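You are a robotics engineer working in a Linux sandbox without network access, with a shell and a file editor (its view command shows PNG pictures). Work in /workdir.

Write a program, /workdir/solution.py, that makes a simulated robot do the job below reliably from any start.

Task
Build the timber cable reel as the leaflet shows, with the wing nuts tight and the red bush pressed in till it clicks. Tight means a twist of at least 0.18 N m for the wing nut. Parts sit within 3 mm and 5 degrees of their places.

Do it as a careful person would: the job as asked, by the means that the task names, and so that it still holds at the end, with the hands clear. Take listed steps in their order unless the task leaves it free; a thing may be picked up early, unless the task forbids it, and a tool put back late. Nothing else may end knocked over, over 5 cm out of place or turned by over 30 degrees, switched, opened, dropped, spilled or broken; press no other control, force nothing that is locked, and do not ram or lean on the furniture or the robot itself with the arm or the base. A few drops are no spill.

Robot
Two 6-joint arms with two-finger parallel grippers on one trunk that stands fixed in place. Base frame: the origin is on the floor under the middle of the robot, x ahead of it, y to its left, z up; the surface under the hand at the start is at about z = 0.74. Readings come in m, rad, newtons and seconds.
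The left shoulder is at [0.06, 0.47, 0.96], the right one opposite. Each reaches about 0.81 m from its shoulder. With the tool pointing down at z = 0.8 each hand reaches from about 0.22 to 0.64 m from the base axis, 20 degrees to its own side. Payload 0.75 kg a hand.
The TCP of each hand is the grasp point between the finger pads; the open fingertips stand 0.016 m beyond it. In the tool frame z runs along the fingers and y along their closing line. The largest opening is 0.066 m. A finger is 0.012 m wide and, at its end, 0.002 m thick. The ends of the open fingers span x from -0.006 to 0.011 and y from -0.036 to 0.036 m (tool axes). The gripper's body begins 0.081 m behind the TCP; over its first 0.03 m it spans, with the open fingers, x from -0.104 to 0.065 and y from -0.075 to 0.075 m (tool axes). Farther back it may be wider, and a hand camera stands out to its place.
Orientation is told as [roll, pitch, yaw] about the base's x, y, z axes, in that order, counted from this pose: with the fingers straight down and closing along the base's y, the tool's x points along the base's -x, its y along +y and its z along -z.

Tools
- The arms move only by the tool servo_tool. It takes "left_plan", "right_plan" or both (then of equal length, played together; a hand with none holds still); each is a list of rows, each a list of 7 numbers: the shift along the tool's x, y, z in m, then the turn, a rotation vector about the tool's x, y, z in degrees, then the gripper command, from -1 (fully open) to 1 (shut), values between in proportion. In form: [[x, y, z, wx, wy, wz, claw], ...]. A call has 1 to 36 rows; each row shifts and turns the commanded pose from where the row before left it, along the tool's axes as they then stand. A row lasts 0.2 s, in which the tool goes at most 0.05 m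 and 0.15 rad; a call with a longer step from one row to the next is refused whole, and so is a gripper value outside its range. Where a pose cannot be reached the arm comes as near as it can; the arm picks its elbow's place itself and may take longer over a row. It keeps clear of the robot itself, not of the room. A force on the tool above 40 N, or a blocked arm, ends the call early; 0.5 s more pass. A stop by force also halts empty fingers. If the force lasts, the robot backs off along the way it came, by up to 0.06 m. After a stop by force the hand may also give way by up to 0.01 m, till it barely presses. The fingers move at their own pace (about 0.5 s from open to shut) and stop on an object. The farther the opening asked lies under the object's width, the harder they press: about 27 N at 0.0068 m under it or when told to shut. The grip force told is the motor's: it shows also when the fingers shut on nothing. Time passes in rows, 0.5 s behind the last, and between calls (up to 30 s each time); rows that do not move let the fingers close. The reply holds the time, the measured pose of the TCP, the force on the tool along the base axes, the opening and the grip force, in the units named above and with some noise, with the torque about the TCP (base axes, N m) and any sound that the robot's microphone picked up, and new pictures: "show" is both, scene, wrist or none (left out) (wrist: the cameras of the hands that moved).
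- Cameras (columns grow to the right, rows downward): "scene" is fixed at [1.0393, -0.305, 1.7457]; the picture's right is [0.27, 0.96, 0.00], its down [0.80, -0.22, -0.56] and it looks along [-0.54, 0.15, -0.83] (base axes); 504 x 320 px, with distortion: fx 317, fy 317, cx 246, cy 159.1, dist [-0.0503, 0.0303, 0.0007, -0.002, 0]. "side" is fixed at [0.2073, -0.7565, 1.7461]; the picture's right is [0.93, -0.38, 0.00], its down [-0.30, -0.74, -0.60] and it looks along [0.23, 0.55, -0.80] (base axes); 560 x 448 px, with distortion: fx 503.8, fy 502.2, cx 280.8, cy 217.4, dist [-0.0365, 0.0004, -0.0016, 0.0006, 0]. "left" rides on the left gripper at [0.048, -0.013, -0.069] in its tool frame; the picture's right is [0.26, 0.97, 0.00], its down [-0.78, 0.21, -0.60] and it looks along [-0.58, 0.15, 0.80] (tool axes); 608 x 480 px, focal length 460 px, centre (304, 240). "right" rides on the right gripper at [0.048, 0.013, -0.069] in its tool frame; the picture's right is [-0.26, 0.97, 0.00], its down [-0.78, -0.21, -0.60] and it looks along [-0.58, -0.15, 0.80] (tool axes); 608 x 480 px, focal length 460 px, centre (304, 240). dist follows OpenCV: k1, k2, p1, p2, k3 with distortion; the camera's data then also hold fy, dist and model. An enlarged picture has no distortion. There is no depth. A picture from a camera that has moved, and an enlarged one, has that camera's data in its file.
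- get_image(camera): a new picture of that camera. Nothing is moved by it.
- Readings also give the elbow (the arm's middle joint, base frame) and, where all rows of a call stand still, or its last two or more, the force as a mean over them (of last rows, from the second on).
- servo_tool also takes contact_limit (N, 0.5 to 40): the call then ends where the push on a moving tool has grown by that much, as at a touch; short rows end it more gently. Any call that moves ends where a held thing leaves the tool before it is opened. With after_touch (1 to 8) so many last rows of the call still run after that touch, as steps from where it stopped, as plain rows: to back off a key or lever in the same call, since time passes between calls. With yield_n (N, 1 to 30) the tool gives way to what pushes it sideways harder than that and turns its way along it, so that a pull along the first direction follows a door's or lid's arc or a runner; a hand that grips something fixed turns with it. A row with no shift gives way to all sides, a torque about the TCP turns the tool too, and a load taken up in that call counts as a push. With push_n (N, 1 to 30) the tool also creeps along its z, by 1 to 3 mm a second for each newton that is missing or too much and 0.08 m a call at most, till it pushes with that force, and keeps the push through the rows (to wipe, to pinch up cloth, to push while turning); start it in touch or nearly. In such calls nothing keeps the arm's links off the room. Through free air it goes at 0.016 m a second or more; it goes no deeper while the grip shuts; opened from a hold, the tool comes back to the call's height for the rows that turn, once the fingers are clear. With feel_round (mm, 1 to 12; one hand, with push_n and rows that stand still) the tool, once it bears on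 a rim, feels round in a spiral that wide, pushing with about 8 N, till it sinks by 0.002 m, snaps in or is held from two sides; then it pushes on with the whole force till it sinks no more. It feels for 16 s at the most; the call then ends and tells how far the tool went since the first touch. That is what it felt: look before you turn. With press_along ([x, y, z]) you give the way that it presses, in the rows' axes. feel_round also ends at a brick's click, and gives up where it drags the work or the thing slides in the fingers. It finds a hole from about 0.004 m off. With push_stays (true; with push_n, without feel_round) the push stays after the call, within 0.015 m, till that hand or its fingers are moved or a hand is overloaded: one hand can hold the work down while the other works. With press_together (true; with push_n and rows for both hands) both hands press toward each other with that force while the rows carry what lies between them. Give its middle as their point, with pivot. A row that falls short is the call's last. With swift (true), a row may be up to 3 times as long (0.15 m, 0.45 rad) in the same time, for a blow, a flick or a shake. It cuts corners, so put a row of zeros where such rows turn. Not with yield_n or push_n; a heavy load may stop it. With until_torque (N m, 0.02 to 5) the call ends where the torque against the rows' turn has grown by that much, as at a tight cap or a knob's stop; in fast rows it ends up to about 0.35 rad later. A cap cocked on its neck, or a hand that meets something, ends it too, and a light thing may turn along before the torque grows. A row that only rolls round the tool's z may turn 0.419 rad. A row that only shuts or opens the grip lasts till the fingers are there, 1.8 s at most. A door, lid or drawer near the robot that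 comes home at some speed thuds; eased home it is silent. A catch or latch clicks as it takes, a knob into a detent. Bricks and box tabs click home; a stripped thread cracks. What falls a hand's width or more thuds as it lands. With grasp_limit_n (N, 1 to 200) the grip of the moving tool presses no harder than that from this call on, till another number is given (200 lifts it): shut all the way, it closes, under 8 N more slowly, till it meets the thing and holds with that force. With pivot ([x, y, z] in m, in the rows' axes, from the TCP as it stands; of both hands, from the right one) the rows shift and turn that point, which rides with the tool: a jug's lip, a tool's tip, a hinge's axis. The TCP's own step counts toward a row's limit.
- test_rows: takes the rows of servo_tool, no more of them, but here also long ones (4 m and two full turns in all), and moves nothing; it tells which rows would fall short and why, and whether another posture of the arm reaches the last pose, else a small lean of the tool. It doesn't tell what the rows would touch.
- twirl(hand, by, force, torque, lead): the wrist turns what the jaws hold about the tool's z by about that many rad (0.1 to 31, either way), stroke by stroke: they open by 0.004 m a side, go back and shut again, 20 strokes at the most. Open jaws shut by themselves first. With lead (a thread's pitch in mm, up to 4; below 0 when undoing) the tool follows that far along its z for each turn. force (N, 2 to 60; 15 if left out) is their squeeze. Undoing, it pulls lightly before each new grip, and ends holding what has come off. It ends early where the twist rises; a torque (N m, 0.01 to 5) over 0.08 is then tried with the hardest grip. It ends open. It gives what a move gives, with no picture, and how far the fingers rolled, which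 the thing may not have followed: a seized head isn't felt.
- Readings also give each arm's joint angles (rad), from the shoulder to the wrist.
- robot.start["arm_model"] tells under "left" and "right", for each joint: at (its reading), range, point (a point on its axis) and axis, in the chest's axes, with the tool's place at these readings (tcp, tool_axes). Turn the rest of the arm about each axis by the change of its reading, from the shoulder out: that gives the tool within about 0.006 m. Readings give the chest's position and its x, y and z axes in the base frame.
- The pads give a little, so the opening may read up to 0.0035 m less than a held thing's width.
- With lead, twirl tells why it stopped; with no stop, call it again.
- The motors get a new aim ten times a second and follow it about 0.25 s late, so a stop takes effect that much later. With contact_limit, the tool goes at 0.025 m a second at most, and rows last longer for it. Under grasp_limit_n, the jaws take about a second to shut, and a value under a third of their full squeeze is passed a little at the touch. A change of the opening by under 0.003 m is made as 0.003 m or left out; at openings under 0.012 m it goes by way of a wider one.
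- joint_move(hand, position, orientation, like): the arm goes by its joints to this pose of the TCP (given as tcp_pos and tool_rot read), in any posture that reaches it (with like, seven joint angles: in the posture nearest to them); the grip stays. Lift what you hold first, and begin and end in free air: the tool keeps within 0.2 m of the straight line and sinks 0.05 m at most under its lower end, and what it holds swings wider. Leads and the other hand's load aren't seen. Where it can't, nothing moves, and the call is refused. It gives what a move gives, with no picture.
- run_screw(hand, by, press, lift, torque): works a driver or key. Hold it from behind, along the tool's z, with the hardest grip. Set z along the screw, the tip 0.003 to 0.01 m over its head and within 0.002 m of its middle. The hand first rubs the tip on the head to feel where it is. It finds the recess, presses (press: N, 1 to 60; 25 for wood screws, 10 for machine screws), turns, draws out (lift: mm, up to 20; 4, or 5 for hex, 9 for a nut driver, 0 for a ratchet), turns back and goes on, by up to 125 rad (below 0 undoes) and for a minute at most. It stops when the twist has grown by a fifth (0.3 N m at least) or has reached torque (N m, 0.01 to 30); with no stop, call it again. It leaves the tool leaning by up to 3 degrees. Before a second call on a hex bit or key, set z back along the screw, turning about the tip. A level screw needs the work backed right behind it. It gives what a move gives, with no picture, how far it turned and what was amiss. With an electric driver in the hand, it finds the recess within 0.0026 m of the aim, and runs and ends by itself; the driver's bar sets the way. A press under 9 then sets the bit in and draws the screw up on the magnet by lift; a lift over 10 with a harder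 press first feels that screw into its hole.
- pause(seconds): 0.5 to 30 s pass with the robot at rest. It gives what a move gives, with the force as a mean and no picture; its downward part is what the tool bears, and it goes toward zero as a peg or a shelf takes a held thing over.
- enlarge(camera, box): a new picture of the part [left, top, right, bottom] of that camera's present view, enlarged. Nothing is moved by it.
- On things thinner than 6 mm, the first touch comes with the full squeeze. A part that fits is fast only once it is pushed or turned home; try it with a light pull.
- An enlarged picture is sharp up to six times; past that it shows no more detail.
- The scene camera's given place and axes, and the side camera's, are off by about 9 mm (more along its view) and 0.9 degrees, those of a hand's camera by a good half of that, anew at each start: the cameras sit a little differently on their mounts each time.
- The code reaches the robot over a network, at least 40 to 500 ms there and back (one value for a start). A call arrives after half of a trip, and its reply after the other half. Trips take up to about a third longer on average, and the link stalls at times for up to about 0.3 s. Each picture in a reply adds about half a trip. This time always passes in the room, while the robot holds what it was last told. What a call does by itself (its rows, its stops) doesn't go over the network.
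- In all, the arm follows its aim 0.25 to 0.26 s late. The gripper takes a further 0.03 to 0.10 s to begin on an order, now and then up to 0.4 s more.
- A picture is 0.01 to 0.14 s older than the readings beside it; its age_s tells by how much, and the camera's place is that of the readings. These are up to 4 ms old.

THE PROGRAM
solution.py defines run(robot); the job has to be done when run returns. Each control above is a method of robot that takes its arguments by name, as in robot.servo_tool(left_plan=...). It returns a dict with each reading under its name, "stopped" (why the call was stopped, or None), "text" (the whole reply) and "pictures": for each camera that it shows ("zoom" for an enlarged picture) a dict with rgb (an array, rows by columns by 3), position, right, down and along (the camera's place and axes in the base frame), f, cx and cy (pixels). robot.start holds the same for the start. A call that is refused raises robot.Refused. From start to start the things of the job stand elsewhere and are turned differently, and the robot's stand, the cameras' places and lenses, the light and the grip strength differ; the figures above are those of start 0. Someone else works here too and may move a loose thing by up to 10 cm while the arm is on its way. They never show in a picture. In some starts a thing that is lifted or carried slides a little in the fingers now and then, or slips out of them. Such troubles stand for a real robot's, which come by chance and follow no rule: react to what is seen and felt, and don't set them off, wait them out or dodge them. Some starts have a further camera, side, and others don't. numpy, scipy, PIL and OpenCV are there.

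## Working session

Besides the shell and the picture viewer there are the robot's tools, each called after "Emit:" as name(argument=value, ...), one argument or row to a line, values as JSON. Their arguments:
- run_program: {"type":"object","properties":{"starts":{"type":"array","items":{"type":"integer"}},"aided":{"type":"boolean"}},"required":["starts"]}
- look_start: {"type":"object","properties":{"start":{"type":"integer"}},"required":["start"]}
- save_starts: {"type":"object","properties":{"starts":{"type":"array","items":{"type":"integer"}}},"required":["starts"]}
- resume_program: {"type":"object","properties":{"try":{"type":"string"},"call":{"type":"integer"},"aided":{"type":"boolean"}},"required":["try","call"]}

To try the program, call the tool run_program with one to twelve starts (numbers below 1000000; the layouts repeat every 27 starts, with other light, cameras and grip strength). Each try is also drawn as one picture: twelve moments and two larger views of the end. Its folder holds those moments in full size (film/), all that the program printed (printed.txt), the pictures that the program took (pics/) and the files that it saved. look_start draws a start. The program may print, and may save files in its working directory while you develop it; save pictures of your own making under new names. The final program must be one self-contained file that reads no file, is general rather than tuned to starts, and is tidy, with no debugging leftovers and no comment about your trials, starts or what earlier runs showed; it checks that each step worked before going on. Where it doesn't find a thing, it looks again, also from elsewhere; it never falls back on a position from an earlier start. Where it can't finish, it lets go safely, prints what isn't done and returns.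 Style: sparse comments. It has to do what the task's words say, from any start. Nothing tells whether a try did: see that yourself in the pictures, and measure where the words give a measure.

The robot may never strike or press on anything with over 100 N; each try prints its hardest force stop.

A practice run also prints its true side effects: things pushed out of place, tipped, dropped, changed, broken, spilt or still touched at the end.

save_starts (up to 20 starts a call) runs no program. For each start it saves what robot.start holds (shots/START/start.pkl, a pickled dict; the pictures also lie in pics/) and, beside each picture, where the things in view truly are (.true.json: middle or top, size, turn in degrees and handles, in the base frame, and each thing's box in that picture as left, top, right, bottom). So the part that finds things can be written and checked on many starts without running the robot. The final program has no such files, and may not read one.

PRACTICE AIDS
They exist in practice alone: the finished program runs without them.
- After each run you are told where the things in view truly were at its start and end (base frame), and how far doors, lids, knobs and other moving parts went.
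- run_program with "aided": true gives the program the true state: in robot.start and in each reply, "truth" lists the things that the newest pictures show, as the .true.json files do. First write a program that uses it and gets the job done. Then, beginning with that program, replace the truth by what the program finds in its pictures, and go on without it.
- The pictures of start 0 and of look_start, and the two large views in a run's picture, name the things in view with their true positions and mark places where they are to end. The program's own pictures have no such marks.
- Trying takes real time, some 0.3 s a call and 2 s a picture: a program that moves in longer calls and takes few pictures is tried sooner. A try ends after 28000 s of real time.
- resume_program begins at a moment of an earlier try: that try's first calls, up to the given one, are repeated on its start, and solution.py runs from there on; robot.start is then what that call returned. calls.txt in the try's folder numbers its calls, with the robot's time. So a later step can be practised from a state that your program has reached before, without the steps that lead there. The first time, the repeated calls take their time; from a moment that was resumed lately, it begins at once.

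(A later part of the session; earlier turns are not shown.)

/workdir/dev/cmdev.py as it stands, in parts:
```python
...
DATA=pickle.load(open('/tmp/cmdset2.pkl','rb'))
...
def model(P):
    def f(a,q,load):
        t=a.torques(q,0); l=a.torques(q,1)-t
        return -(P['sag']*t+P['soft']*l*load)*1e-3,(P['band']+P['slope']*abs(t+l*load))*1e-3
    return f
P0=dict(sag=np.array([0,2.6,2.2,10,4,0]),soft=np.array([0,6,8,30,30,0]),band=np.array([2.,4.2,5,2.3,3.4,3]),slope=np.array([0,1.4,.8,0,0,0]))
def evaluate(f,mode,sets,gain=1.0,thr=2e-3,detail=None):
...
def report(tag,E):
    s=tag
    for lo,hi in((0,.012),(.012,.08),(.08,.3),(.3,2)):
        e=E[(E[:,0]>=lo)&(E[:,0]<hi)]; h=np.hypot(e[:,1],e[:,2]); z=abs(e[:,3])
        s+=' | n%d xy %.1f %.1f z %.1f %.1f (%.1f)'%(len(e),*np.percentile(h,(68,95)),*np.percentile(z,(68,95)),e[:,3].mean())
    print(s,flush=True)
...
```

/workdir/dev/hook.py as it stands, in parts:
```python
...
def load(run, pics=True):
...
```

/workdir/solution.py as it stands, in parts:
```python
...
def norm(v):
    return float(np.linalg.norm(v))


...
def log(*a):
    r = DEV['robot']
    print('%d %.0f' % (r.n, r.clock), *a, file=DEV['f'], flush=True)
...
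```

```bash
cd /workdir/dev; python3 ctrack.py 028_start91 right 0 60 | cut -c1-200; python3 ctrack.py 028_start91 right 400 420 | cut -c1-200
```

```text
1 22   cmd-q [ 14.2 -15.7  -3.8 -16.7   5.1  18. ] pos [-1.2  0.6  4.3] dq [-1776.7  -947.8  1076.     17.7  -126.2 -1779.9] tau [-0.2 -0.2 -2.1 -0.2 -1.3  0. ]
5 21   cmd-q [ 2.5  0.3  4.7 -4.  -0.9  5.8] pos [-0.7 -0.2 -1.4] dq [ 1605.4   951.2 -1081.2   -12.4   333.6   910.2] tau [-0.4  1.   3.2 -0.1  2.  -0. ]
6 20   cmd-q [ 1.   3.6 -1.6  1.4  0.6  5.2] pos [-0.6  0.7 -1.6] dq [ 404.5  308.1 -524.2 -444.7  -36.3 2465.4] tau [-1.6  1.8  3.5  0.1  3.5 -0. ]
7 15   cmd-q [  9.3 -11.7   0.3 -11.9 -12.3   9.8] pos [-0.5  1.2  3. ] dq [-1086.3  -846.4  1432.1  1325.3  -766.4  -829.7] tau [-0.7  0.5 -2.3  0.5 -1.5 -0. ]
8 11   cmd-q [  4.7   9.3 -18.7 -12.4  -0.3   1.7] pos [ 3.5  0.3 -0. ] dq [ -26.4  246.4 -444.2  -87.8  493.  -614.1] tau [ 1.6  0.1  2.4 -0.4  1.5 -0. ]
9 19   cmd-q [ 1.8  1.6  1.7 -0.6 -1.8  1.1] pos [-0.5  0.6 -1.2] dq [  885.7   608.8  -847.4 -1077.9   486.4 -1053.7] tau [-0.9  1.7  3.6  0.2  2.9 -0. ]
10 7   cmd-q [  3.8 -10.2   3.4   3.5  -2.3  -5.4] pos [-1.9 -0.1  1.8] dq [ 316.2 -898.2 1235.5 -254.9 -616.8    3.4] tau [ 0.8 -0.  -2.4 -0.2 -1.3  0. ]
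11 18   cmd-q [ 1.8  3.4 -1.5 -6.3 -7.5  8.3] pos [ 1.1 -0.5 -2.1] dq [-1305.5   232.4    63.   1377.2   -21.7  -457.3] tau [ 0.  -0.7 -1.   0.4  0.1 -0. ]
12 29   cmd-q [-2.2  5.4 -6.1  0.9  0.  -7.5] pos [ 0.9  0.9 -1.1] dq [ 1436.4   424.4  -823.1 -1601.1   556.8  -183.5] tau [-1.4 -0.3  2.2  0.5  1.8 -0.1]
13 22   cmd-q [  1.4 -13.7   0.5   1.2  -3.1 -15. ] pos [-0.9  0.3  5.2] dq [   33.9  -291.5   605.   -228.7  -697.8 -1735.1] tau [ 1.9  0.7 -2.4 -0.4 -1.8  0. ]
14 30   cmd-q [  5.9   9.4 -12.5  -6.9   3.3   7.8] pos [ 1.7  2.3 -0. ] dq [-831.4  -74.6 -374.6  955.1  366.3 2461.4] tau [-0.4  0.6  2.8 -0.3  1.6 -0. ]
15 2   cmd-q [  3.7 -12.3  -5.   -4.3   2.4   7.4] pos [-0.9  0.2  6.5] dq [-7.2 -1.6  2.6  6.3 -8.7 42.2] tau [ 0.1  0.4 -1.5 -0.  -1.2  0. ]
16 4   cmd-q [ 3.   5.1  0.5 -3.  -1.4  1.4] pos [ 0.   1.1 -2.4] dq [ 177.7  281.  -471.9   15.9  393.6  -12.7] tau [0.3 1.  3.1 0.1 2.1 0. ]
17 7   cmd-q [-3.8 -3.2 -4.6  2.8  2.4 -8.6] pos [ 0.6 -0.2  2.3] dq [ 398.4 -497.7  690.9    0.8 -200.2   48. ] tau [-0.  -0.  -2.5  0.1 -1.3 -0. ]
18 7   cmd-q [ 5.5 10.4 -6.3  4.1 14.6 11.1] pos [-1.6  0.3  0.8] dq [-211.8 -556.   472.2   21.1   71.2   81.4] tau [-0.  -0.2 -1.8 -0.1 -0.9  0. ]
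19 8   cmd-q [ 13.5  18.2 -16.6  -7.7   3.2  16.7] pos [3.5 2.8 1.2] dq [-479.7  132.9  -84.4   -7.7  -34.9  -41.8] tau [ 0.1  0.2  2.2  0.1  1.1 -0. ]
20 7   cmd-q [  3.2   6.7 -10.1 -10.2   5.9   6.4] pos [ 1.7 -0.4  0.6] dq [-187.3  532.3 -511.8  -14.8   -6.3  -66.1] tau [-0.1  0.4  2.4  0.   1.1 -0. ]
21 8   cmd-q [ 13.   -0.6 -12.4 -15.2   6.5  13. ] pos [1.2 1.9 3.7] dq [-459.9  169.4 -214.9    2.3   51.4  -16.7] tau [-0.3  0.6  2.6 -0.2  1.3  0. ]
22 5   cmd-q [ 15.  -14.2   3.1 -15.8  -6.3  19.7] pos [-0.7  1.1  2.7] dq [ -55.  -393.1  458.6   13.1  -75.3   40.9] tau [-0.  -0.1 -2.6 -0.1 -1.1 -0. ]
23 8   cmd-q [ 21.2 -19.4  -4.5 -21.7   3.7  23.8] pos [-0.6  0.8  5.5] dq [-602.2 -326.4  404.4  -24.2 -287.8 -961.9] tau [-0.2  0.1 -1.5 -0.1 -0.7  0. ]
42 20   cmd-q [ 1.2  9.2 -9.1 -6.5 -0.4  1.1] pos [ 2.2  1.1 -1.6] dq [1553.   902.3 -550.1  -25.9 -321.8  843.4] tau [-0.2  0.7  2.7  0.   1.7 -0. ]
43 3   cmd-q [-2.3  9.6  2.9 -0.8  2.   4. ] pos [-1.1 -2.6 -4.9] dq [  -1.7   65.5   47.1    6.3 -137.8  -13.2] tau [ 0.2 -1.5 -1.3 -0.1 -0.1 -0. ]
44 1   cmd-q [ -1.8 -13.3  -1.9  -2.3   3.2   2.6] pos [1.9 0.1 6.4] dq [-0.4 -2.   4.9  1.5 11.6 14.4] tau [ 0.5  0.3 -2.8  0.1 -2.  -0.1]
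45 1   cmd-q [ -1.1 -13.6  -4.2  -4.1  -3.7  -1.3] pos [3.5 1.5 7.2] dq [ -0.7 -17.1   2.4   1.7  -7.6  -3.2] tau [ 0.2  0.8 -1.8  0.1 -1.4  0. ]
46 2   cmd-q [ -0.2 -12.3  -5.2  -6.2  -1.8   0.5] pos [3.4 1.4 6.9] dq [-0.8 -1.3  1.1  2.1 -1.9 -1.8] tau [ 0.1 -0.2 -1.7 -0.1 -0.8 -0. ]
47 7   cmd-q [ -2.3 -16.4  -0.7 -10.2   5.7   5.8] pos [ 2.3 -1.5  6.8] dq [ -57.  -114.2  200.7    4.   -90.4  -63.7] tau [ 0.2 -0.4 -3.7  0.1 -2.1  0. ]
48 3   cmd-q [ 3.6 -3.4 -1.1 -8.7  2.1 10.2] pos [0.3 0.3 1.7] dq [-3.4 -0.8 -0.4  2.5 -1.  -6.8] tau [ 0.1  0.1 -0.6 -0.1 -0.4 -0. ]
49 4   cmd-q [  3.7 -11.3 -13.3  -9.5   8.   11.5] pos [3.  2.1 8.2] dq [ -0.5 -83.5 -46.7   1.1 130.2  -4.1] tau [ 0.1  2.1  1.1  0.  -0.4 -0. ]
50 5   cmd-q [  4.3  11.3 -10.5  -2.4   5.5   5.4] pos [ 0.4  2.1 -1.7] dq [  88.1   58.1 -479.5   12.2  629.1  147.1] tau [ 0.1  1.1  3.  -0.   1.4  0. ]
51 12   cmd-q [-1.   5.7  6.8 -9.  -2.2  4.7] pos [-0.8 -2.8 -5.7] dq [  -37.2   629.3  -292.8  -297.4 -1011.7   457.5] tau [-0.2 -1.9 -1.5 -0.1 -0.4  0.1]
52 3   cmd-q [-2.3  2.9 -0.6 -7.2 -4.3 -1.3] pos [ 1.7 -1.5 -1.1] dq [  -8.2  127.6 -127.    16.7   17.4  -26.6] tau [-0.6  1.   3.2  0.   2.2 -0.1]
53 1   cmd-q [ -2.3 -34.3   6.4  -4.2 -10.1   1.1] pos [ 5.9  2.8 21.4] dq [  0.1   1.2  -7.2   7.1  -3.6 -11.7] tau [ 0.4  3.2  1.6  0.1  0.1 -0.1]
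54 1   cmd-q [ -2.2 -34.1   7.6  -8.5 -10.8   5. ] pos [ 5.8  2.2 21.1] dq [ -0.1 -11.   -1.    4.3   0.6  -3.8] tau [ 1.2  2.  -0.8  0.2 -1.4 -0. ]
55 2   cmd-q [ -2.2   5.7  -8.5 -13.8   1.2   5.5] pos [ 3.  -1.8 -0.3] dq [ -3.1  32.1 -33.5  -7.5  -1.4   8.7] tau [-0.8  1.3  3.4  0.2  2.5  0.1]
56 2   cmd-q [ -1.1  -0.9   6.8 -14.9  -7.9  12.4] pos [ 1.3 -1.9 -0.8] dq [ -1.1   6.6 -15.3   1.1   9.2  -6.9] tau [-0.7  0.3  2.6 -0.   2.1 -0. ]
57 4   cmd-q [ -0.6 -33.8   6.7  -6.1   3.3  -1.7] pos [ 3.2  0.9 20. ] dq [  0.2 -53.    1.8  14.2  45.  -19.2] tau [ 1.2  1.4 -1.6  0.1 -2.1 -0.1]
58 30   cmd-q [ -1.3 -15.3   6.6  -9.  -15.2   2.6] pos [-1.6 -2.6  3.4] dq [-1658.7  -798.3  1177.9   974.5    63.4 -2144.2] tau [-0.2 -1.4 -1.4  0.2 -0.1 -0.1]
59 4   cmd-q [ -1.4 -18.6   4.4 -27.2 -13.9  17.1] pos [-2.6 -3.8  4.4] dq [   3.2  216.3   51.3  214.7 -199.9 -290.6] tau [-0.3 -0.8 -0.3  0.1  0.2  0. ]
60 2   cmd-q [ -5.2  -9.2  -5.4 -15.7 -19.9   2. ] pos [-1.1 -8.4  3. ] dq [  2.7  54.8  -5.1  38.3 -24.7 -55.8] tau [ 0.4 -2.5  2.  -0.4  1.8 -0.1]
400 1   cmd-q [  4.8 -24.6  -2.3 -11.8  -1.9   9.7] pos [ 2.   1.6 11.8] dq [-2.5  1.5  0.3  9.1 -7.9 -6.9] tau [ 0.5  2.2 -1.3  0.1 -1.8 -0. ]
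401 1   cmd-q [  5.2 -27.4  -1.8 -10.4   5.8   9.5] pos [ 0.4  0.9 12.9] dq [-0.3 -3.2 -0.5 -1.4  0.9  0.1] tau [-0.1  2.9 -1.2 -0.2 -2.4 -0. ]
402 1   cmd-q [  5.2 -26.5  -2.7 -11.    4.9   9.8] pos [ 0.8  1.1 12.8] dq [-0.  -0.8  1.   0.6  4.8 -0.3] tau [-0.1  2.5 -0.7  0.1 -1.8  0. ]
403 1   cmd-q [  5.1   5.8  -2.6 -11.5   2.8  10. ] pos [-0.2  0.1 -1.8] dq [-0.3 14.  -0.   0.7  2.  -0.3] tau [ 0.1  0.5  1.1  0.   0.4 -0. ]
404 7   cmd-q [ 2.6 21.7 10.8 -9.3 -3.2  9.4] pos [ -3.6  -3.6 -12.5] dq [  2.8  33.6  30.8  -5.7 -69.8   4.5] tau [-0.6 -6.9 -5.1 -0.1 -0.5  0. ]
405 3   cmd-q [  4.  -13.3   1.2  -8.8  -3.9   6.7] pos [1.1 1.2 5.7] dq [ 0.3  2.  -1.  -0.4  5.1  0.5] tau [ 0.4  1.2  0.8  0.   0.  -0.1]
406 4   cmd-q [  3.1 -20.2  -7.3  -7.9   3.8   7.9] pos [ 1.7  1.3 11.2] dq [  1.  -65.4 -63.5  -0.4 123.   -1.8] tau [ 0.2  2.   0.8  0.  -0.5 -0. ]
407 3   cmd-q [  4.8 -20.   -5.  -12.1   1.9  13.1] pos [ 1.5  1.1 10.5] dq [-1.7 -0.2 -2.2  4.2  1.9 -5.1] tau [ 0.4  1.8  0.5  0.1 -0.7 -0. ]
409 21   cmd-q [  1.3  -5.6  30.9   1.  -18.5   0.2] pos [-2.4 -3.5 -5.8] dq [  511.4   552.2  -630.9   -28.     81.3 -1471.3] tau [-0.2 -1.5 -1.3 -0.2 -0.4 -0. ]
410 3   cmd-q [ -0.7   1.9  20.9   7.9 -12.5  -1.2] pos [-2.7 -3.6 -6.9] dq [ -2.7  49.9  59.1  11.2 -95.1  -0.1] tau [ 0.4 -1.4 -1.2  0.  -0.4 -0.1]
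411 1   cmd-q [  1.4 -37.   19.7   3.4 -14.7   1.1] pos [ 0.   4.  15.2] dq [-2.3 -0.8  1.5 11.5  2.3 -2.3] tau [ 0.1  1.2 -1.4  0.  -2.   0. ]
412 1   cmd-q [  1.5 -30.3  14.8   3.3 -13.5  -2.1] pos [-0.1  3.8 12.9] dq [ -0.1 -25.6   5.   -0.  -10.   -0.8] tau [ 0.6  1.5 -0.8  0.2 -1.5  0. ]
413 2   cmd-q [ 4.4  4.   4.7 -0.2 -4.1 -0.4] pos [-2.8 -0.4 -3.6] dq [  2.5  21.9  -2.5  -4.6 -19.4   8.7] tau [-0.2  0.4  2.6 -0.   2.2 -0. ]
414 1   cmd-q [  4.2   2.1  11.    0.8 -11.   -3. ] pos [-3.  -0.6 -4.2] dq [ 0.2  2.   6.3 -1.   7.  -4.7] tau [-0.   2.   3.6  0.   2.3  0. ]
415 1   cmd-q [ 4.1  3.2  3.6  1.2 -7.2  2.6] pos [-2.4  0.7 -2.8] dq [ 0.1 -1.3 -7.1 -0.4 -3.9 -5.6] tau [-0.2  0.6  2.4  0.   1.9 -0. ]
416 2   cmd-q [  4.4  -0.3  11.2   1.2 -11.4   1.1] pos [-2.9  0.  -3. ] dq [-0.4  3.4 -7.6  0.1  4.2  1.5] tau [ 0.1  1.1  3.4  0.   2.6 -0. ]
417 4   cmd-q [  4.3 -29.1   4.4  -0.   -3.2   3.5] pos [-0.8  4.4 15.2] dq [ -0.2 -49.7 -11.2   1.1  57.8  -2.3] tau [ 0.   2.4  0.1  0.  -1.1 -0. ]
418 14   cmd-q [ -4.2 -17.5  -1.8  -6.2   1.8  -7.6] pos [ 2.5 -2.1  8.7] dq [-612.5 -491.2  519.6   26.4  -29.3 -704.4] tau [ 0.1 -0.4 -3.6  0.  -2.3  0. ]
419 4   cmd-q [  3.1   6.5   8.5 -20.4  -5.6   6.7] pos [-0.4 -3.  -5.3] dq [ -0.8  20.2  35.1  -9.1 -73.5   4.2] tau [-0.1 -1.3 -1.   0.1 -0.1  0. ]
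420 1   cmd-q [  3.1   6.3   2.7 -17.6   5.1   5.1] pos [-0.9 -2.7 -3.6] dq [-0.   0.2  5.8 -9.5 -0.5  1.6] tau [ 0.2 -1.2 -1.6  0.2 -0.7  0. ]
```

```bash
cd /workdir/dev; time python3 cmdev.py; cat cmdfit.py | head -50
```

```text
old      | n2387 xy 1.3 2.8 z 1.5 6.5 (-1.0) | n1194 xy 2.3 4.1 z 3.6 9.7 (-2.5) | n875 xy 2.6 4.0 z 2.8 7.2 (-1.3) | n594 xy 3.8 6.6 z 9.7 15.5 (-7.0)
old+dir  | n2387 xy 1.3 2.7 z 1.2 4.1 (-0.4) | n1194 xy 2.3 4.2 z 2.7 10.5 (0.6) | n875 xy 2.3 3.8 z 2.2 4.9 (-0.4) | n594 xy 4.0 6.8 z 10.2 17.3 (-7.9)
sag      | n2387 xy 1.2 2.5 z 1.2 4.0 (-0.5) | n1194 xy 1.7 3.0 z 1.7 4.9 (-0.8) | n875 xy 1.8 3.2 z 1.2 2.9 (-0.0) | n594 xy 2.4 4.2 z 1.5 3.2 (0.0)
sag+dir  | n2387 xy 1.3 2.7 z 1.2 4.3 (-0.4) | n1194 xy 1.9 4.2 z 2.0 11.0 (0.8) | n875 xy 1.8 3.1 z 1.3 3.0 (-0.3) | n594 xy 2.3 4.2 z 1.7 3.4 (-0.3)
sag+dir.5 | n2387 xy 1.2 2.4 z 1.1 3.9 (-0.3) | n1194 xy 1.6 3.2 z 1.8 6.6 (0.1) | n875 xy 1.7 2.9 z 1.2 2.7 (-0.1) | n594 xy 2.2 3.8 z 1.5 2.9 (-0.1)
import pickle,numpy as np
np.set_printoptions(precision=1,suppress=True,linewidth=200)
S=pickle.load(open('/tmp/cmdset.pkl','rb'))
allr=[[] for _ in range(6)]
for key,rows in S.items():
    rows=[r for r in rows if r['seg']==0 and not .036<r['w']<.041]
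    A=[];b=[];js=[];info=[]
    for r in rows:
        Ji=np.linalg.inv(r['J'])
        for j in range(6):
            if r['sg'][j]*r['dq'][j]>.015 and r['run'][j]>.02 and r['m']>1:
                x=np.zeros(6+6+6+2); x[:6]=Ji[j]; x[6+j]=r['sg'][j]; x[12+j]=r['tau'][j]
                if j in(1,2): x[17+j]=r['sg'][j]*(abs(r['tau'][j])-(6 if j==1 else 3.5))
                A.append(x); b.append(r['e'][j]*1e3); js.append(j); info.append(r)
    A=np.array(A);b=np.array(b);js=np.array(js); w=np.ones(len(b))
    if len(b)<100: continue
    for _ in range(8):
        p=np.linalg.solve((A.T*w)@A+1e-2*np.eye(20),(A.T*w)@b); res=b-A@p; w=1/(1+(res/5)**2)
    print(key[0][-9:],key[1][0],len(b),'band',p[6:12],'slope',p[18:20].round(2),'sag',p[13:17],'res',np.array([np.percentile(abs(res[js==j]),68) for j in range(6)]),'95',np.array([np.percentile(abs(res[js==j]),95) for j in range(6)]))
real	0m48.592s
user	0m48.180s
sys	0m0.078s
```

```bash
cd /workdir/dev; cp ../solution.py /tmp/sol028.py; cat > cmdtune.py <<'E'
from cmdev import *
import copy
sets=DATA[1::5]
def score(P):
    E=evaluate(model(P),'dir',sets,P['g'][0])
    e=np.linalg.norm(E[:,1:4],axis=1); r=np.linalg.norm(E[:,4:7],axis=1)
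    return np.mean(np.log(1+(e/2)**2))+.3*np.mean(np.log(1+(r/10)**2))
P=copy.deepcopy(P0); P={k:v.astype(float) for k,v in P.items()}; P['g']=np.array([.25])
best=score(P); print(best,flush=True)
items=[('sag',1,.5),('sag',2,.6),('sag',3,4),('sag',4,3),('band',0,.6),('band',1,1.5),('band',2,1),('band',3,1),('band',4,1),('band',5,1),('slope',1,.3),('slope',2,.4),('soft',1,3),('soft',2,3),('soft',4,12),('g',0,.15)]
for rnd in range(3):
    for k,i,d in items:
        for s in (1,-1):
            ok=False
            while True:
                Q=copy.deepcopy(P); Q[k][i]+=s*d/(1+rnd*.5)
                if Q[k][i]<0 and k!='sag': break
                v=score(Q)
                if v<best-2e-4: best,P,ok=v,Q,True
                else: break
            if ok: break
    print(rnd,best,{k:v.round(2).tolist() for k,v in P.items()},flush=True)
    report('tuned',evaluate(model(P),'dir',DATA[::3],P['g'][0]))
E
nohup python3 cmdtune.py > /tmp/cmdtune.txt 2>&1 &
sleep 1; cat tube.py | head -30; cat tt2.py; cat tr.py; cat sm.py; cat stp.py
```

```text
import sys
from hook import load
for s in sys.argv[1:]:
    L=load('/workdir/keep/'+s); last=None
    print('==',s)
    for n,name,k,r in L:
        for t in r.get('truth',[]) if r['pictures'] else []:
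            if 'tube' in t['name']:
                v=(tuple(t['centre']),t.get('tilt'),t.get('yaw'))
                if last is None or max(abs(a-b) for a,b in zip(v[0],last[0]))>.002 or abs((v[1] or 0)-(last[1] or 0))>1: print(n,'(prev seen %s)'%ln if last else '',v); last=v
                ln=n
import sys
from hook import load
L=load('/workdir/keep/'+sys.argv[1]); lo,hi=int(sys.argv[2]),int(sys.argv[3]); names=sys.argv[4].split(',') if len(sys.argv)>4 else ['']
last={}
for n,name,k,r in L:
    if r.get('truth') and r['pictures']:
        cur=[(t['name'],tuple(t['centre']),t.get('tilt'),t.get('yaw')) for t in r['truth'] if any(x in t['name'] for x in names)]
        if lo<=n<=hi: print(n,[c for c in cur if c not in last])
        last=set(cur)
import sys,numpy as np
from hook import load
np.set_printoptions(precision=3,suppress=True,linewidth=200)
L=load('/workdir/keep/'+sys.argv[1]); lo,hi=int(sys.argv[2]),int(sys.argv[3])
for n,name,k,r in L:
    if lo<=n<=hi:
        for side in('right','left'):
            if side+'_plan' in k:
                P=np.array(k[side+'_plan'])
                print(n,side[0],len(P),'sum',(P[:,:3].sum(0)*1e3).round(1),P[:,3:6].sum(0).round(1),'c%.2f'%P[-1,6],'p',(np.array(r[side+'_tcp_pos'])*1e3).round(1),'rot',np.array(r[side+'_tool_rot']).round(2),'F',np.array(r[side+'_contact_force']).round(0),'w%.1f'%(r[side+'_width']*1e3),'t%.1f'%r['clock'],r['stopped'] or '',r['text'].partition('heard:')[2].partition('\n')[0])
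import sys,glob,cv2,numpy as np
ims=[]
for a in sys.argv[2:]:
    s,n=a.split(':')
    for f in sorted(glob.glob(f'/workdir/keep/{sys.argv[1]}_start{s}/snaps/{int(n.split("_")[0]):04d}_{n.split("_")[1] if "_" in n else "*"}.jpg')):
        i=cv2.imread(f); cv2.putText(i,s,(5,50),0,.8,(0,255,255),2); ims.append(i)
n=len(ims); c=1 if n==1 else 2 if n<=4 else 3
if n>1: ims=[cv2.resize(i,None,fx=.8 if n<=4 else .6,fy=.8 if n<=4 else .6,interpolation=cv2.INTER_AREA) for i in ims]
while len(ims)%c: ims.append(ims[0]*0)
cv2.imwrite('/workdir/v/a.png',np.vstack([np.hstack(ims[i:i+c]) for i in range(0,len(ims),c)]))
import sys
from hook import load
for a in sys.argv[1:]:
    s,n=a.split(':'); L=load('/workdir/keep/'+s if not s.isdigit() else '/workdir/keep/027_start'+s)
    for m,name,k,r in L:
        if m==int(n): print(a,name,len(k.get('right_plan',k.get('left_plan',[]))),r['stopped'],'|',r['text'][-760:].replace('\n',' / '))
```

```bash
cd /workdir; for s in 82 93; do echo == $s; python3 dev/tt2.py 028_start$s 40 420 tube | head -30; done; cat shots/0/pics/000_scene.true.json | head -60
```

```text
== 82
41 []
48 [('spindle tube', (0.367, -0.127, 0.835), 2, -69.0)]
55 [('spindle tube', (0.361, -0.13, 0.804), 0, -70.0)]
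56 []
66 []
77 []
84 []
85 []
86 []
92 []
103 [('spindle tube', (0.36, -0.131, 0.804), 0, -70.0)]
105 []
113 []
121 []
130 []
137 []
146 []
148 []
155 []
164 []
173 []
179 [('spindle tube', (0.36, -0.132, 0.804), 0, -70.0)]
181 []
187 []
197 []
208 []
221 []
223 []
232 []
242 []
== 93
40 []
42 []
49 [('spindle tube', (0.303, -0.042, 0.822), 1, -77.0)]
58 [('spindle tube', (0.303, -0.04, 0.797), 0, -78.0)]
65 []
74 []
82 []
83 []
90 [('spindle tube', (0.431, -0.209, 0.833), 1, -81.0)]
97 [('spindle tube', (0.432, -0.208, 0.804), 0, -80.0)]
99 []
110 []
113 []
114 []
115 []
116 []
117 []
118 []
120 []
122 []
123 []
125 []
126 []
128 []
129 []
130 []
131 []
132 []
133 []
134 []
{"time_s": 0.0, "things": [{"name": "lower flange", "centre": [0.445, -0.088, 0.803], "size": [0.24, 0.24, 0.126], "yaw": -9.0, "tilt": 0, "foot_top_z": [0.74, 0.866], "box": [232, 144, 296, 203]}, {"name": "spindle tube", "centre": [0.594, -0.295, 0.797], "size": [0.026, 0.026, 0.114], "yaw": -57.0, "tilt": 0, "foot_top_z": [0.74, 0.854], "box": [211, 205, 221, 227]}, {"name": "upper flange", "centre": [0.575, -0.482, 0.756], "size": [0.24, 0.24, 0.032], "yaw": -167.0, "tilt": 0, "foot_top_z": [0.74, 0.772], "box": [125, 198, 198, 268]}, {"name": "stave", "centre": [0.485, 0.107, 0.796], "size": [0.016, 0.06, 0.1], "yaw": -90.0, "tilt": 0, "foot_top_z": [0.746, 0.846], "box": [312, 149, 326, 177]}, {"name": "stave", "centre": [0.485, 0.159, 0.796], "size": [0.016, 0.06, 0.1], "yaw": -90.0, "tilt": 0, "foot_top_z": [0.746, 0.846], "box": [325, 146, 340, 173]}, {"name": "stave", "centre": [0.485, 0.211, 0.796], "size": [0.016, 0.06, 0.1], "yaw": -90.0, "tilt": 0, "foot_top_z": [0.746, 0.846], "box": [338, 143, 353, 169]}, {"name": "stave", "centre": [0.485, 0.263, 0.796], "size": [0.016, 0.06, 0.1], "yaw":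 -90.0, "tilt": 0, "foot_top_z": [0.746, 0.846], "box": [351, 140, 366, 165]}, {"name": "stave", "centre": [0.58, 0.107, 0.796], "size": [0.016, 0.06, 0.1], "yaw": -90.0, "tilt": 0, "foot_top_z": [0.746, 0.846], "box": [322, 170, 337, 199]}, {"name": "stave", "centre": [0.58, 0.159, 0.796], "size": [0.016, 0.06, 0.1], "yaw": -90.0, "tilt": 0, "foot_top_z": [0.746, 0.846], "box": [335, 167, 351, 195]}, {"name": "stave", "centre": [0.58, 0.211, 0.796], "size": [0.016, 0.06, 0.1], "yaw": -90.0, "tilt": 0, "foot_top_z": [0.746, 0.846], "box": [350, 164, 365, 192]}, {"name": "stave", "centre": [0.58, 0.263, 0.796], "size": [0.016, 0.06, 0.1], "yaw": -90.0, "tilt": 0, "foot_top_z": [0.746, 0.846], "box": [363, 161, 379, 189]}, {"name": "thick washer", "centre": [0.325, 0.095, 0.758], "size": [0.024, 0.024, 0.004], "yaw": -90.0, "tilt": 0, "foot_top_z": [0.756, 0.76], "box": [296, 135, 302, 140]}, {"name": "thick washer", "centre": [0.325, 0.155, 0.758], "size": [0.024, 0.024, 0.004], "yaw": -90.0, "tilt": 0, "foot_top_z": [0.756, 0.76], "box": [309, 131, 315, 136]}, {"name": "thick washer", "centre": [0.325, 0.215, 0.758], "size": [0.024, 0.024, 0.004], "yaw": -90.0, "tilt": 0, "foot_top_z": [0.756, 0.76], "box": [324, 128, 329, 133]}, {"name": "thick washer", "centre": [0.325, 0.275, 0.758], "size": [0.024, 0.024, 0.004], "yaw": -90.0, "tilt": 0, "foot_top_z": [0.756, 0.76], "box": [337, 125, 343, 130]}, {"name": "wing nut", "centre": [0.301, 0.355, 0.748], "size": [0.034, 0.016, 0.021], "yaw": 60.0, "tilt": 90, "foot_top_z": [0.74, 0.756], "box": [350, 119, 359, 125]}]}
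```

```bash
cd /workdir/dev; python3 tube.py 028_start82 028_start93 028_start81 | cut -c1-150; grep -n "TROUBLE\|=== step" ../keep/028_start82/dbg.txt | head -30
```

```text
== 028_start82
0  ((0.592, -0.309, 0.797), 0, -75.0)
48 (prev seen 41) ((0.367, -0.127, 0.835), 2, -69.0)
55 (prev seen 48) ((0.361, -0.13, 0.804), 0, -70.0)
179 (prev seen 173) ((0.36, -0.132, 0.804), 0, -70.0)
258 (prev seen 249) ((0.372, -0.117, 0.803), 22, 19.0)
== 028_start93
0  ((0.489, -0.301, 0.797), 0, -78.0)
49 (prev seen 42) ((0.303, -0.042, 0.822), 1, -77.0)
58 (prev seen 49) ((0.303, -0.04, 0.797), 0, -78.0)
90 (prev seen 83) ((0.431, -0.209, 0.833), 1, -81.0)
97 (prev seen 90) ((0.432, -0.208, 0.804), 0, -80.0)
367 (prev seen 356) ((0.421, -0.193, 0.803), 22, -82.0)
413 (prev seen 401) ((0.418, -0.191, 0.803), 22, -82.0)
667 (prev seen 660) ((0.415, -0.194, 0.803), 22, -81.0)
700 (prev seen 689) ((0.414, -0.196, 0.803), 22, -80.0)
== 028_start81
0  ((0.594, -0.295, 0.797), 0, -57.0)
80 (prev seen 69) ((0.399, -0.172, 0.837), 2, -41.0)
87 (prev seen 80) ((0.395, -0.171, 0.804), 0, -40.0)
231 (prev seen 220) ((0.402, -0.191, 0.802), 26, -29.0)
327 (prev seen 320) ((0.402, -0.197, 0.802), 26, -26.0)
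360 (prev seen 352) ((0.405, -0.198, 0.803), 23, -27.0)
439 (prev seen 431) ((0.403, -0.199, 0.803), 23, -27.0)
1:0 0 === step 0 cpu 1 pics 4
43:39 138 === step 0 cpu 34 pics 39
58:55 189 === step 1 cpu 35 pics 42
70:75 227 === step 1 cpu 36 pics 44
78:81 242 TROUBLE Lost('the stave was lost from sight')
81:85 252 === step 1 cpu 38 pics 47
96:103 282 === step 2 cpu 39 pics 50
108:119 312 === step 2 cpu 40 pics 52
128:146 359 === step 3 cpu 41 pics 56
140:162 393 === step 3 cpu 42 pics 58
155:179 429 === step 4 cpu 43 pics 61
167:195 461 === step 4 cpu 45 pics 63
182:221 509 === step 5 cpu 45 pics 66
194:240 545 === step 5 cpu 46 pics 68
209:258 582 === step 6 cpu 47 pics 71
221:275 616 === step 6 cpu 48 pics 73
236:296 657 === step 7 cpu 49 pics 76
248:314 694 === step 7 cpu 51 pics 78
263:333 735 === step 8 cpu 51 pics 81
275:354 777 === step 8 cpu 52 pics 83
290:373 816 === step 9 cpu 53 pics 86
307:389 893 TROUBLE Lost('the tube was lost from sight')
311:445 1132 TROUBLE Trouble('the left arm was stopped on its way')
312:445 1132 === step 8 cpu 96 pics 147
319:504 1328 TROUBLE Trouble('the left arm was stopped on its way')
320:504 1328 === step 8 cpu 134 pics 200
324:560 1517 TROUBLE Trouble('the left arm was stopped on its way')
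325:560 1517 === step 8 cpu 174 pics 250
330:618 1716 TROUBLE Trouble('a tube cannot be found')
331:618 1716 === step 8 cpu 218 pics 302
```

```bash
cd /workdir/dev; sed -n 194,209p ../keep/028_start82/dbg.txt | cut -c1-170; python3 tr.py 028_start82 249 258 | cut -c1-220; python3 tt2.py 028_start82 249 258;  python3 tr.py 028_start93 356 367 | cut -c1-220; python3 tt2.py 028_start93 356 367; python3 sm.py 028 82:249 82:258 93:356 93:367
```

```text
240 545 === step 5 cpu 46 pics 68
240 545 fetch stave 0.4
240 545 pick right stave [238.7 -18.1 740. ] tilt 15 q [ 1.2  0.8  1.1 -0.   1.4 -0.3]
242 557   see stave 0.89 128 [ 0.2 -0.6  0.9  4.2  1.7  7.8]
244 560   settle 1 [-0.6  0.6  0.1 11.9  7.  -0.8] -0.2
246 562   settle 1 [-0.5  0.3  0.8  4.9  3.2  0.5] -0.8
247 564   grip 15.2 31.2 [ 0.5 -0.3 -0.8 -4.9 -3.2 -0.5]
249 570   held [0.69, 0.69] 219 [ 0.3 -0.5 -1.  -4.8  2.4 -4.1]
249 570   reel 0.87 68 [ 1.7  0.3 -0.2  2.1  2.2 -3.9]
253 575   settle 3 [ 0.1  0.1 -0.  -4.4 -3.9  2.3] 2.6
254 576   dip 0.0 1.0
255 578   insert True [ 0.4 -0.2  0.6  3.4 -5.4  3.5]
258 582   reel 0.91 142 [ 0.1 -0.4 -0.3  2.1  1.3  0.7]
258 582   see stave 0.87 98 [ 0.4  0.2 -2.5  0.   1.8 -1.8]
258 582   sits stave [ 0.6 -0.1 -0.6  0.   1.8 -1.8]
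258 582 === step 6 cpu 47 pics 71
249 r 21 sum [ 89.  -70.9  27.7] [ 15.6   0.2 -71.2] c1.00 p [371.1 -36.8 867.2] rot [-0.09  0.22  2.82] F [-0.  1.  3.] w15.2 t570.3  
250 r 3 sum [ 1.3 15.8  8.3] [0.7 0.2 1.2] c1.00 p [369.9 -49.7 858.5] rot [-0.11  0.22  2.8 ] F [1. 1. 2.] w15.2 t572.1  
251 r 1 sum [-2.5  1.7  1.4] [-0.2 -0.6 -0.3] c1.00 p [368.3 -51.  855.4] rot [-0.1   0.21  2.8 ] F [1. 2. 3.] w15.2 t573.2  
252 r 1 sum [ 0.6  0.1 -0. ] [-0.   0.2 -0.6] c1.00 p [367.9 -51.6 854.4] rot [-0.1   0.22  2.81] F [0. 0. 1.] w15.2 t574.2  
253 r 1 sum [ 0.6  0.1 -0. ] [-0.   0.2  0.7] c1.00 p [368.4 -51.8 854.3] rot [-0.1   0.22  2.8 ] F [1. 1. 2.] w15.2 t575.2  
254 r 1 sum [-2.7  3.1  9.6] [-1.1 -0.3 -0.2] c1.00 p [368.1 -52.5 847.6] rot [-0.09  0.22  2.8 ] F [0. 0. 3.] w15.2 t576.2  
255 r 3 sum [-3.7  1.2  8.3] [-0.2  0.2 -0.3] c1.00 p [367.7 -52.4 844.2] rot [-0.1   0.22  2.81] F [ 2.  5. 13.] w15.2 t577.6  
256 r 3 sum [  5.1  -4.4 -13.9] [1.8 0.5 0.3] c0.27 p [367.2 -52.9 843.9] rot [-0.1   0.22  2.81] F [ 4.  7. -0.] w24.2 t579.0  
257 r 4 sum [ -2.   -6.8 -53.6] [ 0.9 -0.1 -0.4] c0.27 p [355.4 -52.9 885. ] rot [-0.09  0.22  2.81] F [ 0.  0. -6.] w24.2 t580.6  
258 r 3 sum [0. 0. 0.] [0. 0. 0.] c-1.00 p [355.2 -52.3 886.6] rot [-0.09  0.22  2.82] F [ 0.  0. -6.] w65.9 t582.2  
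249 [('stave', (0.385, -0.048, 0.82), 1, 73.0)]
258 [('lower flange', (0.36, -0.132, 0.803), 0, 6.0), ('spindle tube', (0.372, -0.117, 0.803), 22, 19.0), ('stave', (0.339, -0.201, 0.797), 0, -107.0), ('stave', (0.428, -0.154, 0.797), 0, -17.0), ('stave', (0.382, -0.063, 0.797), 0, 73.0)]
356 r 20 sum [   6.  -262.3   15. ] [  7.5   0.5 -32.9] c1.00 p [ 510.1 -238.5  864.5] rot [0.03 0.21 1.09] F [1. 0. 3.] w15.2 t921.6  
357 r 3 sum [-1.7 14.9  9.4] [-0.4  0.  -0. ] c1.00 p [ 495.6 -230.   854.1] rot [0.04 0.21 1.08] F [1. 1. 2.] w15.2 t923.0  
358 r 1 sum [ 1.5 -2.5 -0. ] [ 0.7  0.4 -0.5] c1.00 p [ 497.1 -231.7  853.6] rot [0.03 0.21 1.09] F [2. 1. 2.] w15.2 t923.8  
359 r 1 sum [ 4.  -0.4  4.2] [-0.5  0.6 -0. ] c1.00 p [ 495.8 -233.5  851.5] rot [0.03 0.22 1.09] F [3. 2. 6.] w15.2 t924.6  
360 r 1 sum [-1.9 -1.5 -3.1] [ 0.3 -0.5 -0.1] c1.00 p [ 496.2 -234.5  851.8] rot [0.03 0.22 1.09] F [-8. -5.  1.] w15.2 t925.4  
361 r 1 sum [-1.7  0.8 -1.4] [-0.3 -0.5  0.1] c1.00 p [ 496.4 -234.4  851.8] rot [0.04 0.22 1.09] F [-10.  -7.  -0.] w15.2 t926.2  
362 r 1 sum [-1.6  0.6 -1.5] [ 0.2 -0.2  0.3] c1.00 p [ 497.3 -233.3  852. ] rot [0.04 0.22 1.09] F [-4. -2.  1.] w15.2 t927.0  
363 r 1 sum [-0.2  0.8 10. ] [-0.6  1.  -0.1] c1.00 p [ 497.7 -233.1  851.6] rot [0.04 0.22 1.09] F [-8. -4.  8.] w15.2 t927.8  
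364 r 1 sum [1.  1.4 7.9] [-0.5  0.8 -0.1] c1.00 p [ 498.  -233.   851.2] rot [0.04 0.22 1.09] F [-5. -4. 17.] w15.2 t928.6  
365 r 1 sum [-0.1  0.3  4.6] [-0.3  0.4 -0. ] c1.00 p [ 498.  -233.   851.2] rot [0.04 0.22 1.09] F [-3. -1. 20.] w15.2 t929.4  
366 r 2 sum [  2.7  -2.5 -41.5] [ 2.  -3.2 -0.3] c1.00 p [ 498.6 -232.2  855.7] rot [0.04 0.22 1.1 ] F [ 2.  1. -5.] w15.2 t930.4  
367 r 3 sum [  3.3 -15.4   5.9] [-0.6  1.8  0.1] c1.00 p [ 511.3 -241.1  865.9] rot [0.04 0.22 1.09] F [-12.  -7.  -0.] w15.2 t931.6  
356 [('stave', (0.509, -0.243, 0.818), 2, -26.0)]
367 [('lower flange', (0.434, -0.208, 0.803), 0, -4.0), ('spindle tube', (0.421, -0.193, 0.803), 22, -82.0), ('stave', (0.401, -0.272, 0.797), 0, -116.0), ('stave', (0.509, -0.246, 0.82), 2, -26.0), ('stave', (0.455, -0.277, 0.797), 0, -72.0)]
```

View /workdir/v/a.png

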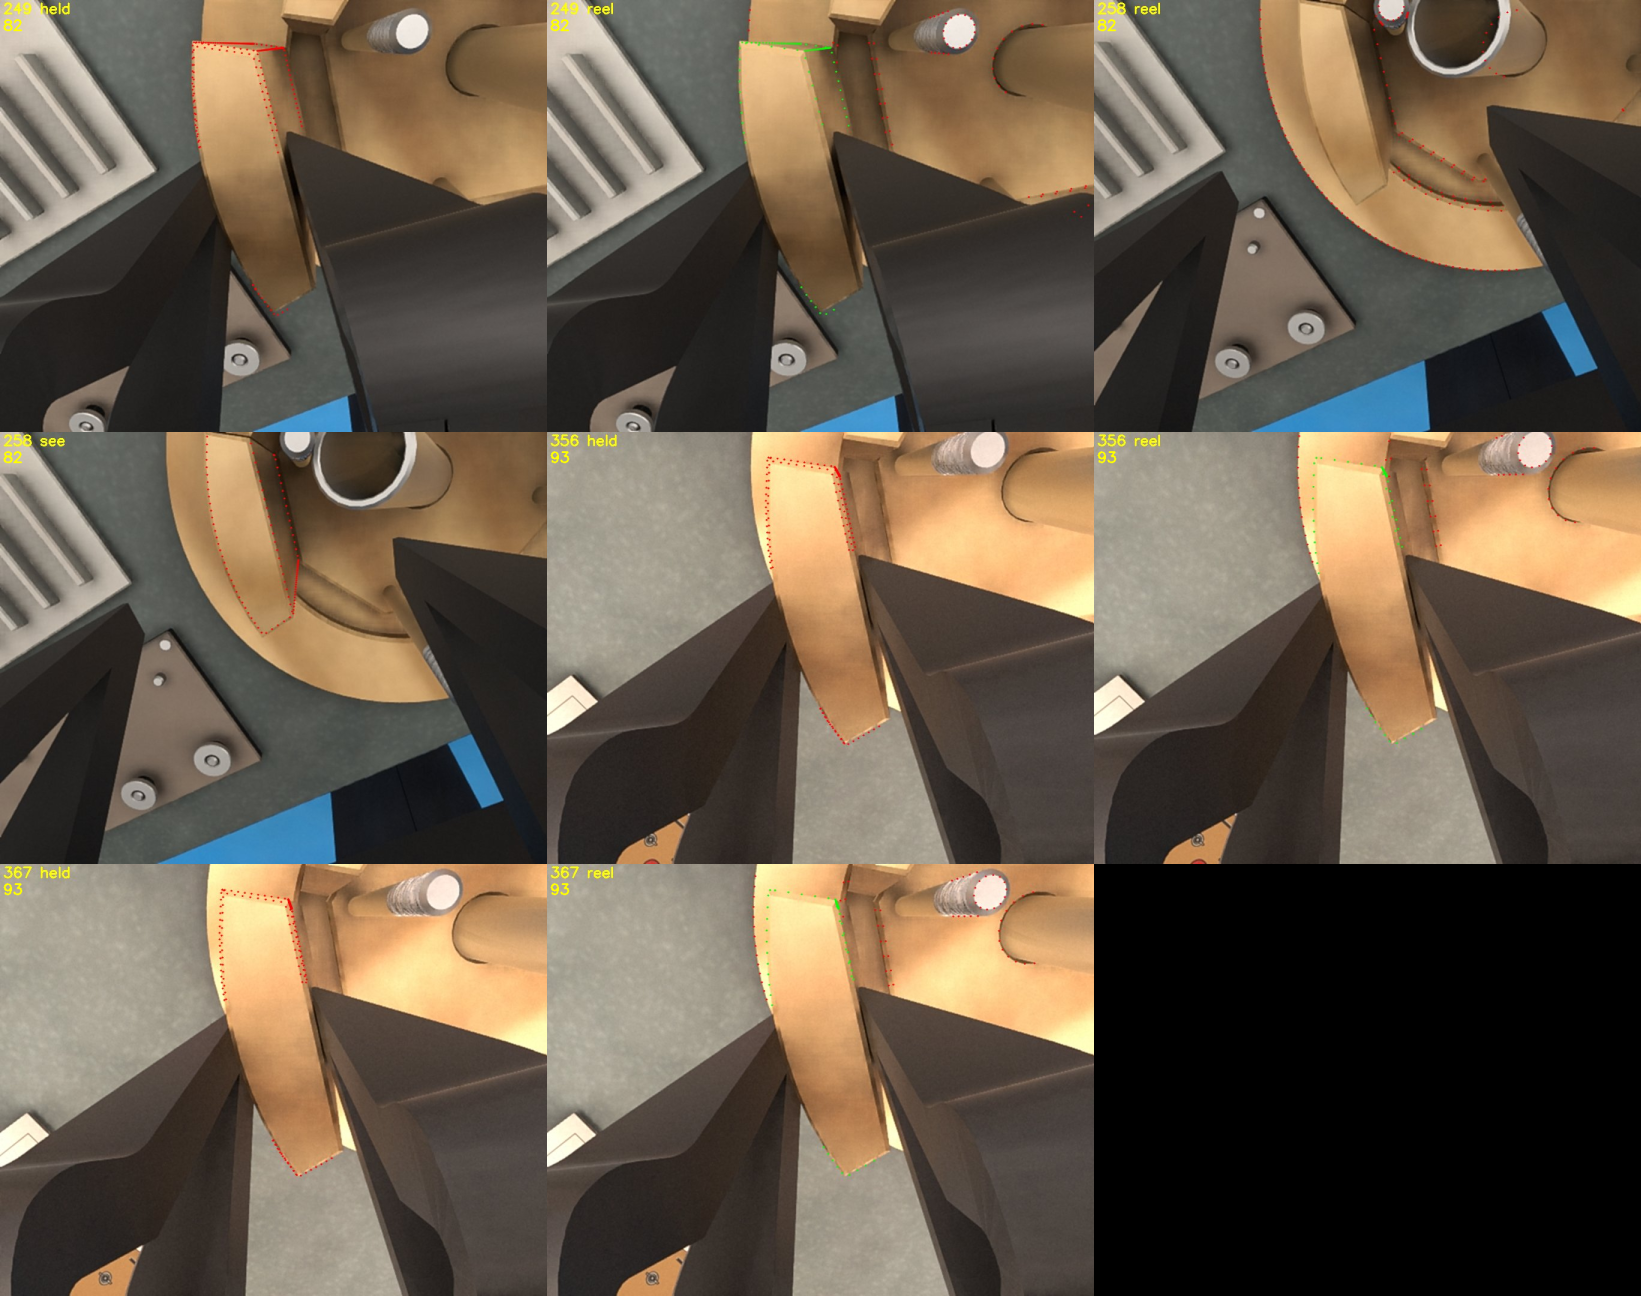

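```bash
cd /workdir/dev; cat > tube2.py <<'E'
import sys,glob,numpy as np
from hook import load
for d in sorted(glob.glob('/workdir/keep/02[78]_start*')):
    L=load(d); out=[]; on=False; pf=None
    for n,name,k,r in L:
        tr=r.get('truth',[]) if r['pictures'] else []
        t=[t for t in tr if 'tube' in t['name']]; f=[t for t in tr if 'lower' in t['name']]
        if t and f:
            t,f=t[0],f[0]; off=np.subtract(t['centre'],f['centre'])*1e3
            if np.hypot(*off[:2])<30 and off[2]<5:
                v=(int(round(off[0])),int(round(off[1])),t['tilt'],f['tilt'],round(t['yaw']-f['yaw']))
                mv=0 if pf is None else round(np.hypot(*(np.subtract(f['centre'],pf)[:2]))*1e3)
                if not out or out[-1][1][2:]!=v[2:] or mv>1: out.append((n,v,mv))
                pf=f['centre']
        if any('upper' in x['name'] and x['centre'][2]>.85 for x in tr): break
        if len(out)>14: break
    print(d[-11:],' '.join('%d:%s%s'%(n,v,' mv%d'%m if m>1 else '') for n,v,m in out).replace(', ',','))
E
python3 tube2.py
```

```text
027_start57 96:(1,0,0,0,-12) 396:(1,0,0,0,-13) mv4 405:(0,1,0,0,-12) mv3 429:(1,0,0,0,-12) mv8
027_start58 116:(0,1,0,0,4) 158:(0,1,0,0,3) 277:(0,0,0,0,4) 289:(1,0,0,0,3) 301:(0,0,0,0,4) mv8 314:(0,0,0,0,3) mv2 381:(0,0,0,0,4) mv2 480:(1,0,0,0,3) mv3
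027_start60 71:(0,0,0,0,106) 111:(-1,0,0,0,106) mv3 136:(0,0,0,0,104) 142:(0,0,0,0,105) 392:(0,0,0,0,104)
027_start61 57:(0,0,0,0,-15) 89:(1,0,0,0,-14)
027_start65 79:(0,0,0,0,129) 116:(0,0,0,0,128) 126:(0,0,0,0,139) 247:(0,0,0,0,139) mv3 349:(0,0,0,0,140) 395:(0,0,0,0,139)
027_start67 63:(0,0,0,0,13) 174:(0,1,0,0,14) mv3 183:(0,0,0,0,13) 205:(0,1,0,0,13) mv2 217:(0,0,0,0,16) mv2
027_start69 62:(0,-1,0,0,-20) 99:(0,0,0,0,-13)
027_start70 75:(0,0,0,0,3) 371:(1,1,0,0,3) mv3
027_start72 64:(0,0,0,0,5) 96:(0,0,0,0,4) 134:(0,0,0,0,5) 177:(1,0,0,0,4)
027_start74 65:(-1,0,0,0,-66)
028_start81 87:(0,0,0,0,-55) 231:(-9,22,26,0,-44) mv44 279:(-8,21,26,0,-43) 327:(-8,20,26,0,-41) mv4 360:(-5,20,23,0,-42) 399:(-5,19,23,0,-43)
028_start82 55:(0,-1,0,0,-76) 103:(0,0,0,0,-76) mv2 258:(12,15,22,0,13)
028_start83 65:(0,-1,0,0,-15) 195:(0,-1,0,0,-16) mv2
028_start86 70:(0,0,0,0,-15) 108:(0,0,0,0,-14)
028_start89 89:(1,0,0,0,10) 237:(0,0,0,0,9) 276:(1,0,0,0,10)
028_start90 85:(0,1,0,0,17) 157:(0,0,0,0,36) mv3 233:(0,0,0,0,35)
028_start91 100:(1,-1,0,0,13)
028_start93 97:(1,0,0,0,-77) 320:(1,0,0,0,-76) mv2 367:(-13,15,22,0,-78) mv2 385:(-12,15,22,0,-79) 413:(-12,15,22,0,-79) mv4 502:(-12,15,22,0,-80) 660:(-12,16,22,0,-79) 667:(-13,15,22,0,-79) mv2
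028_start95 89:(0,0,0,0,75) 126:(-1,0,0,0,75) mv2 275:(-1,-1,0,0,76) 351:(-1,-1,0,0,75)
028_start98 65:(0,0,0,0,-21) 265:(0,0,0,0,-22)
```

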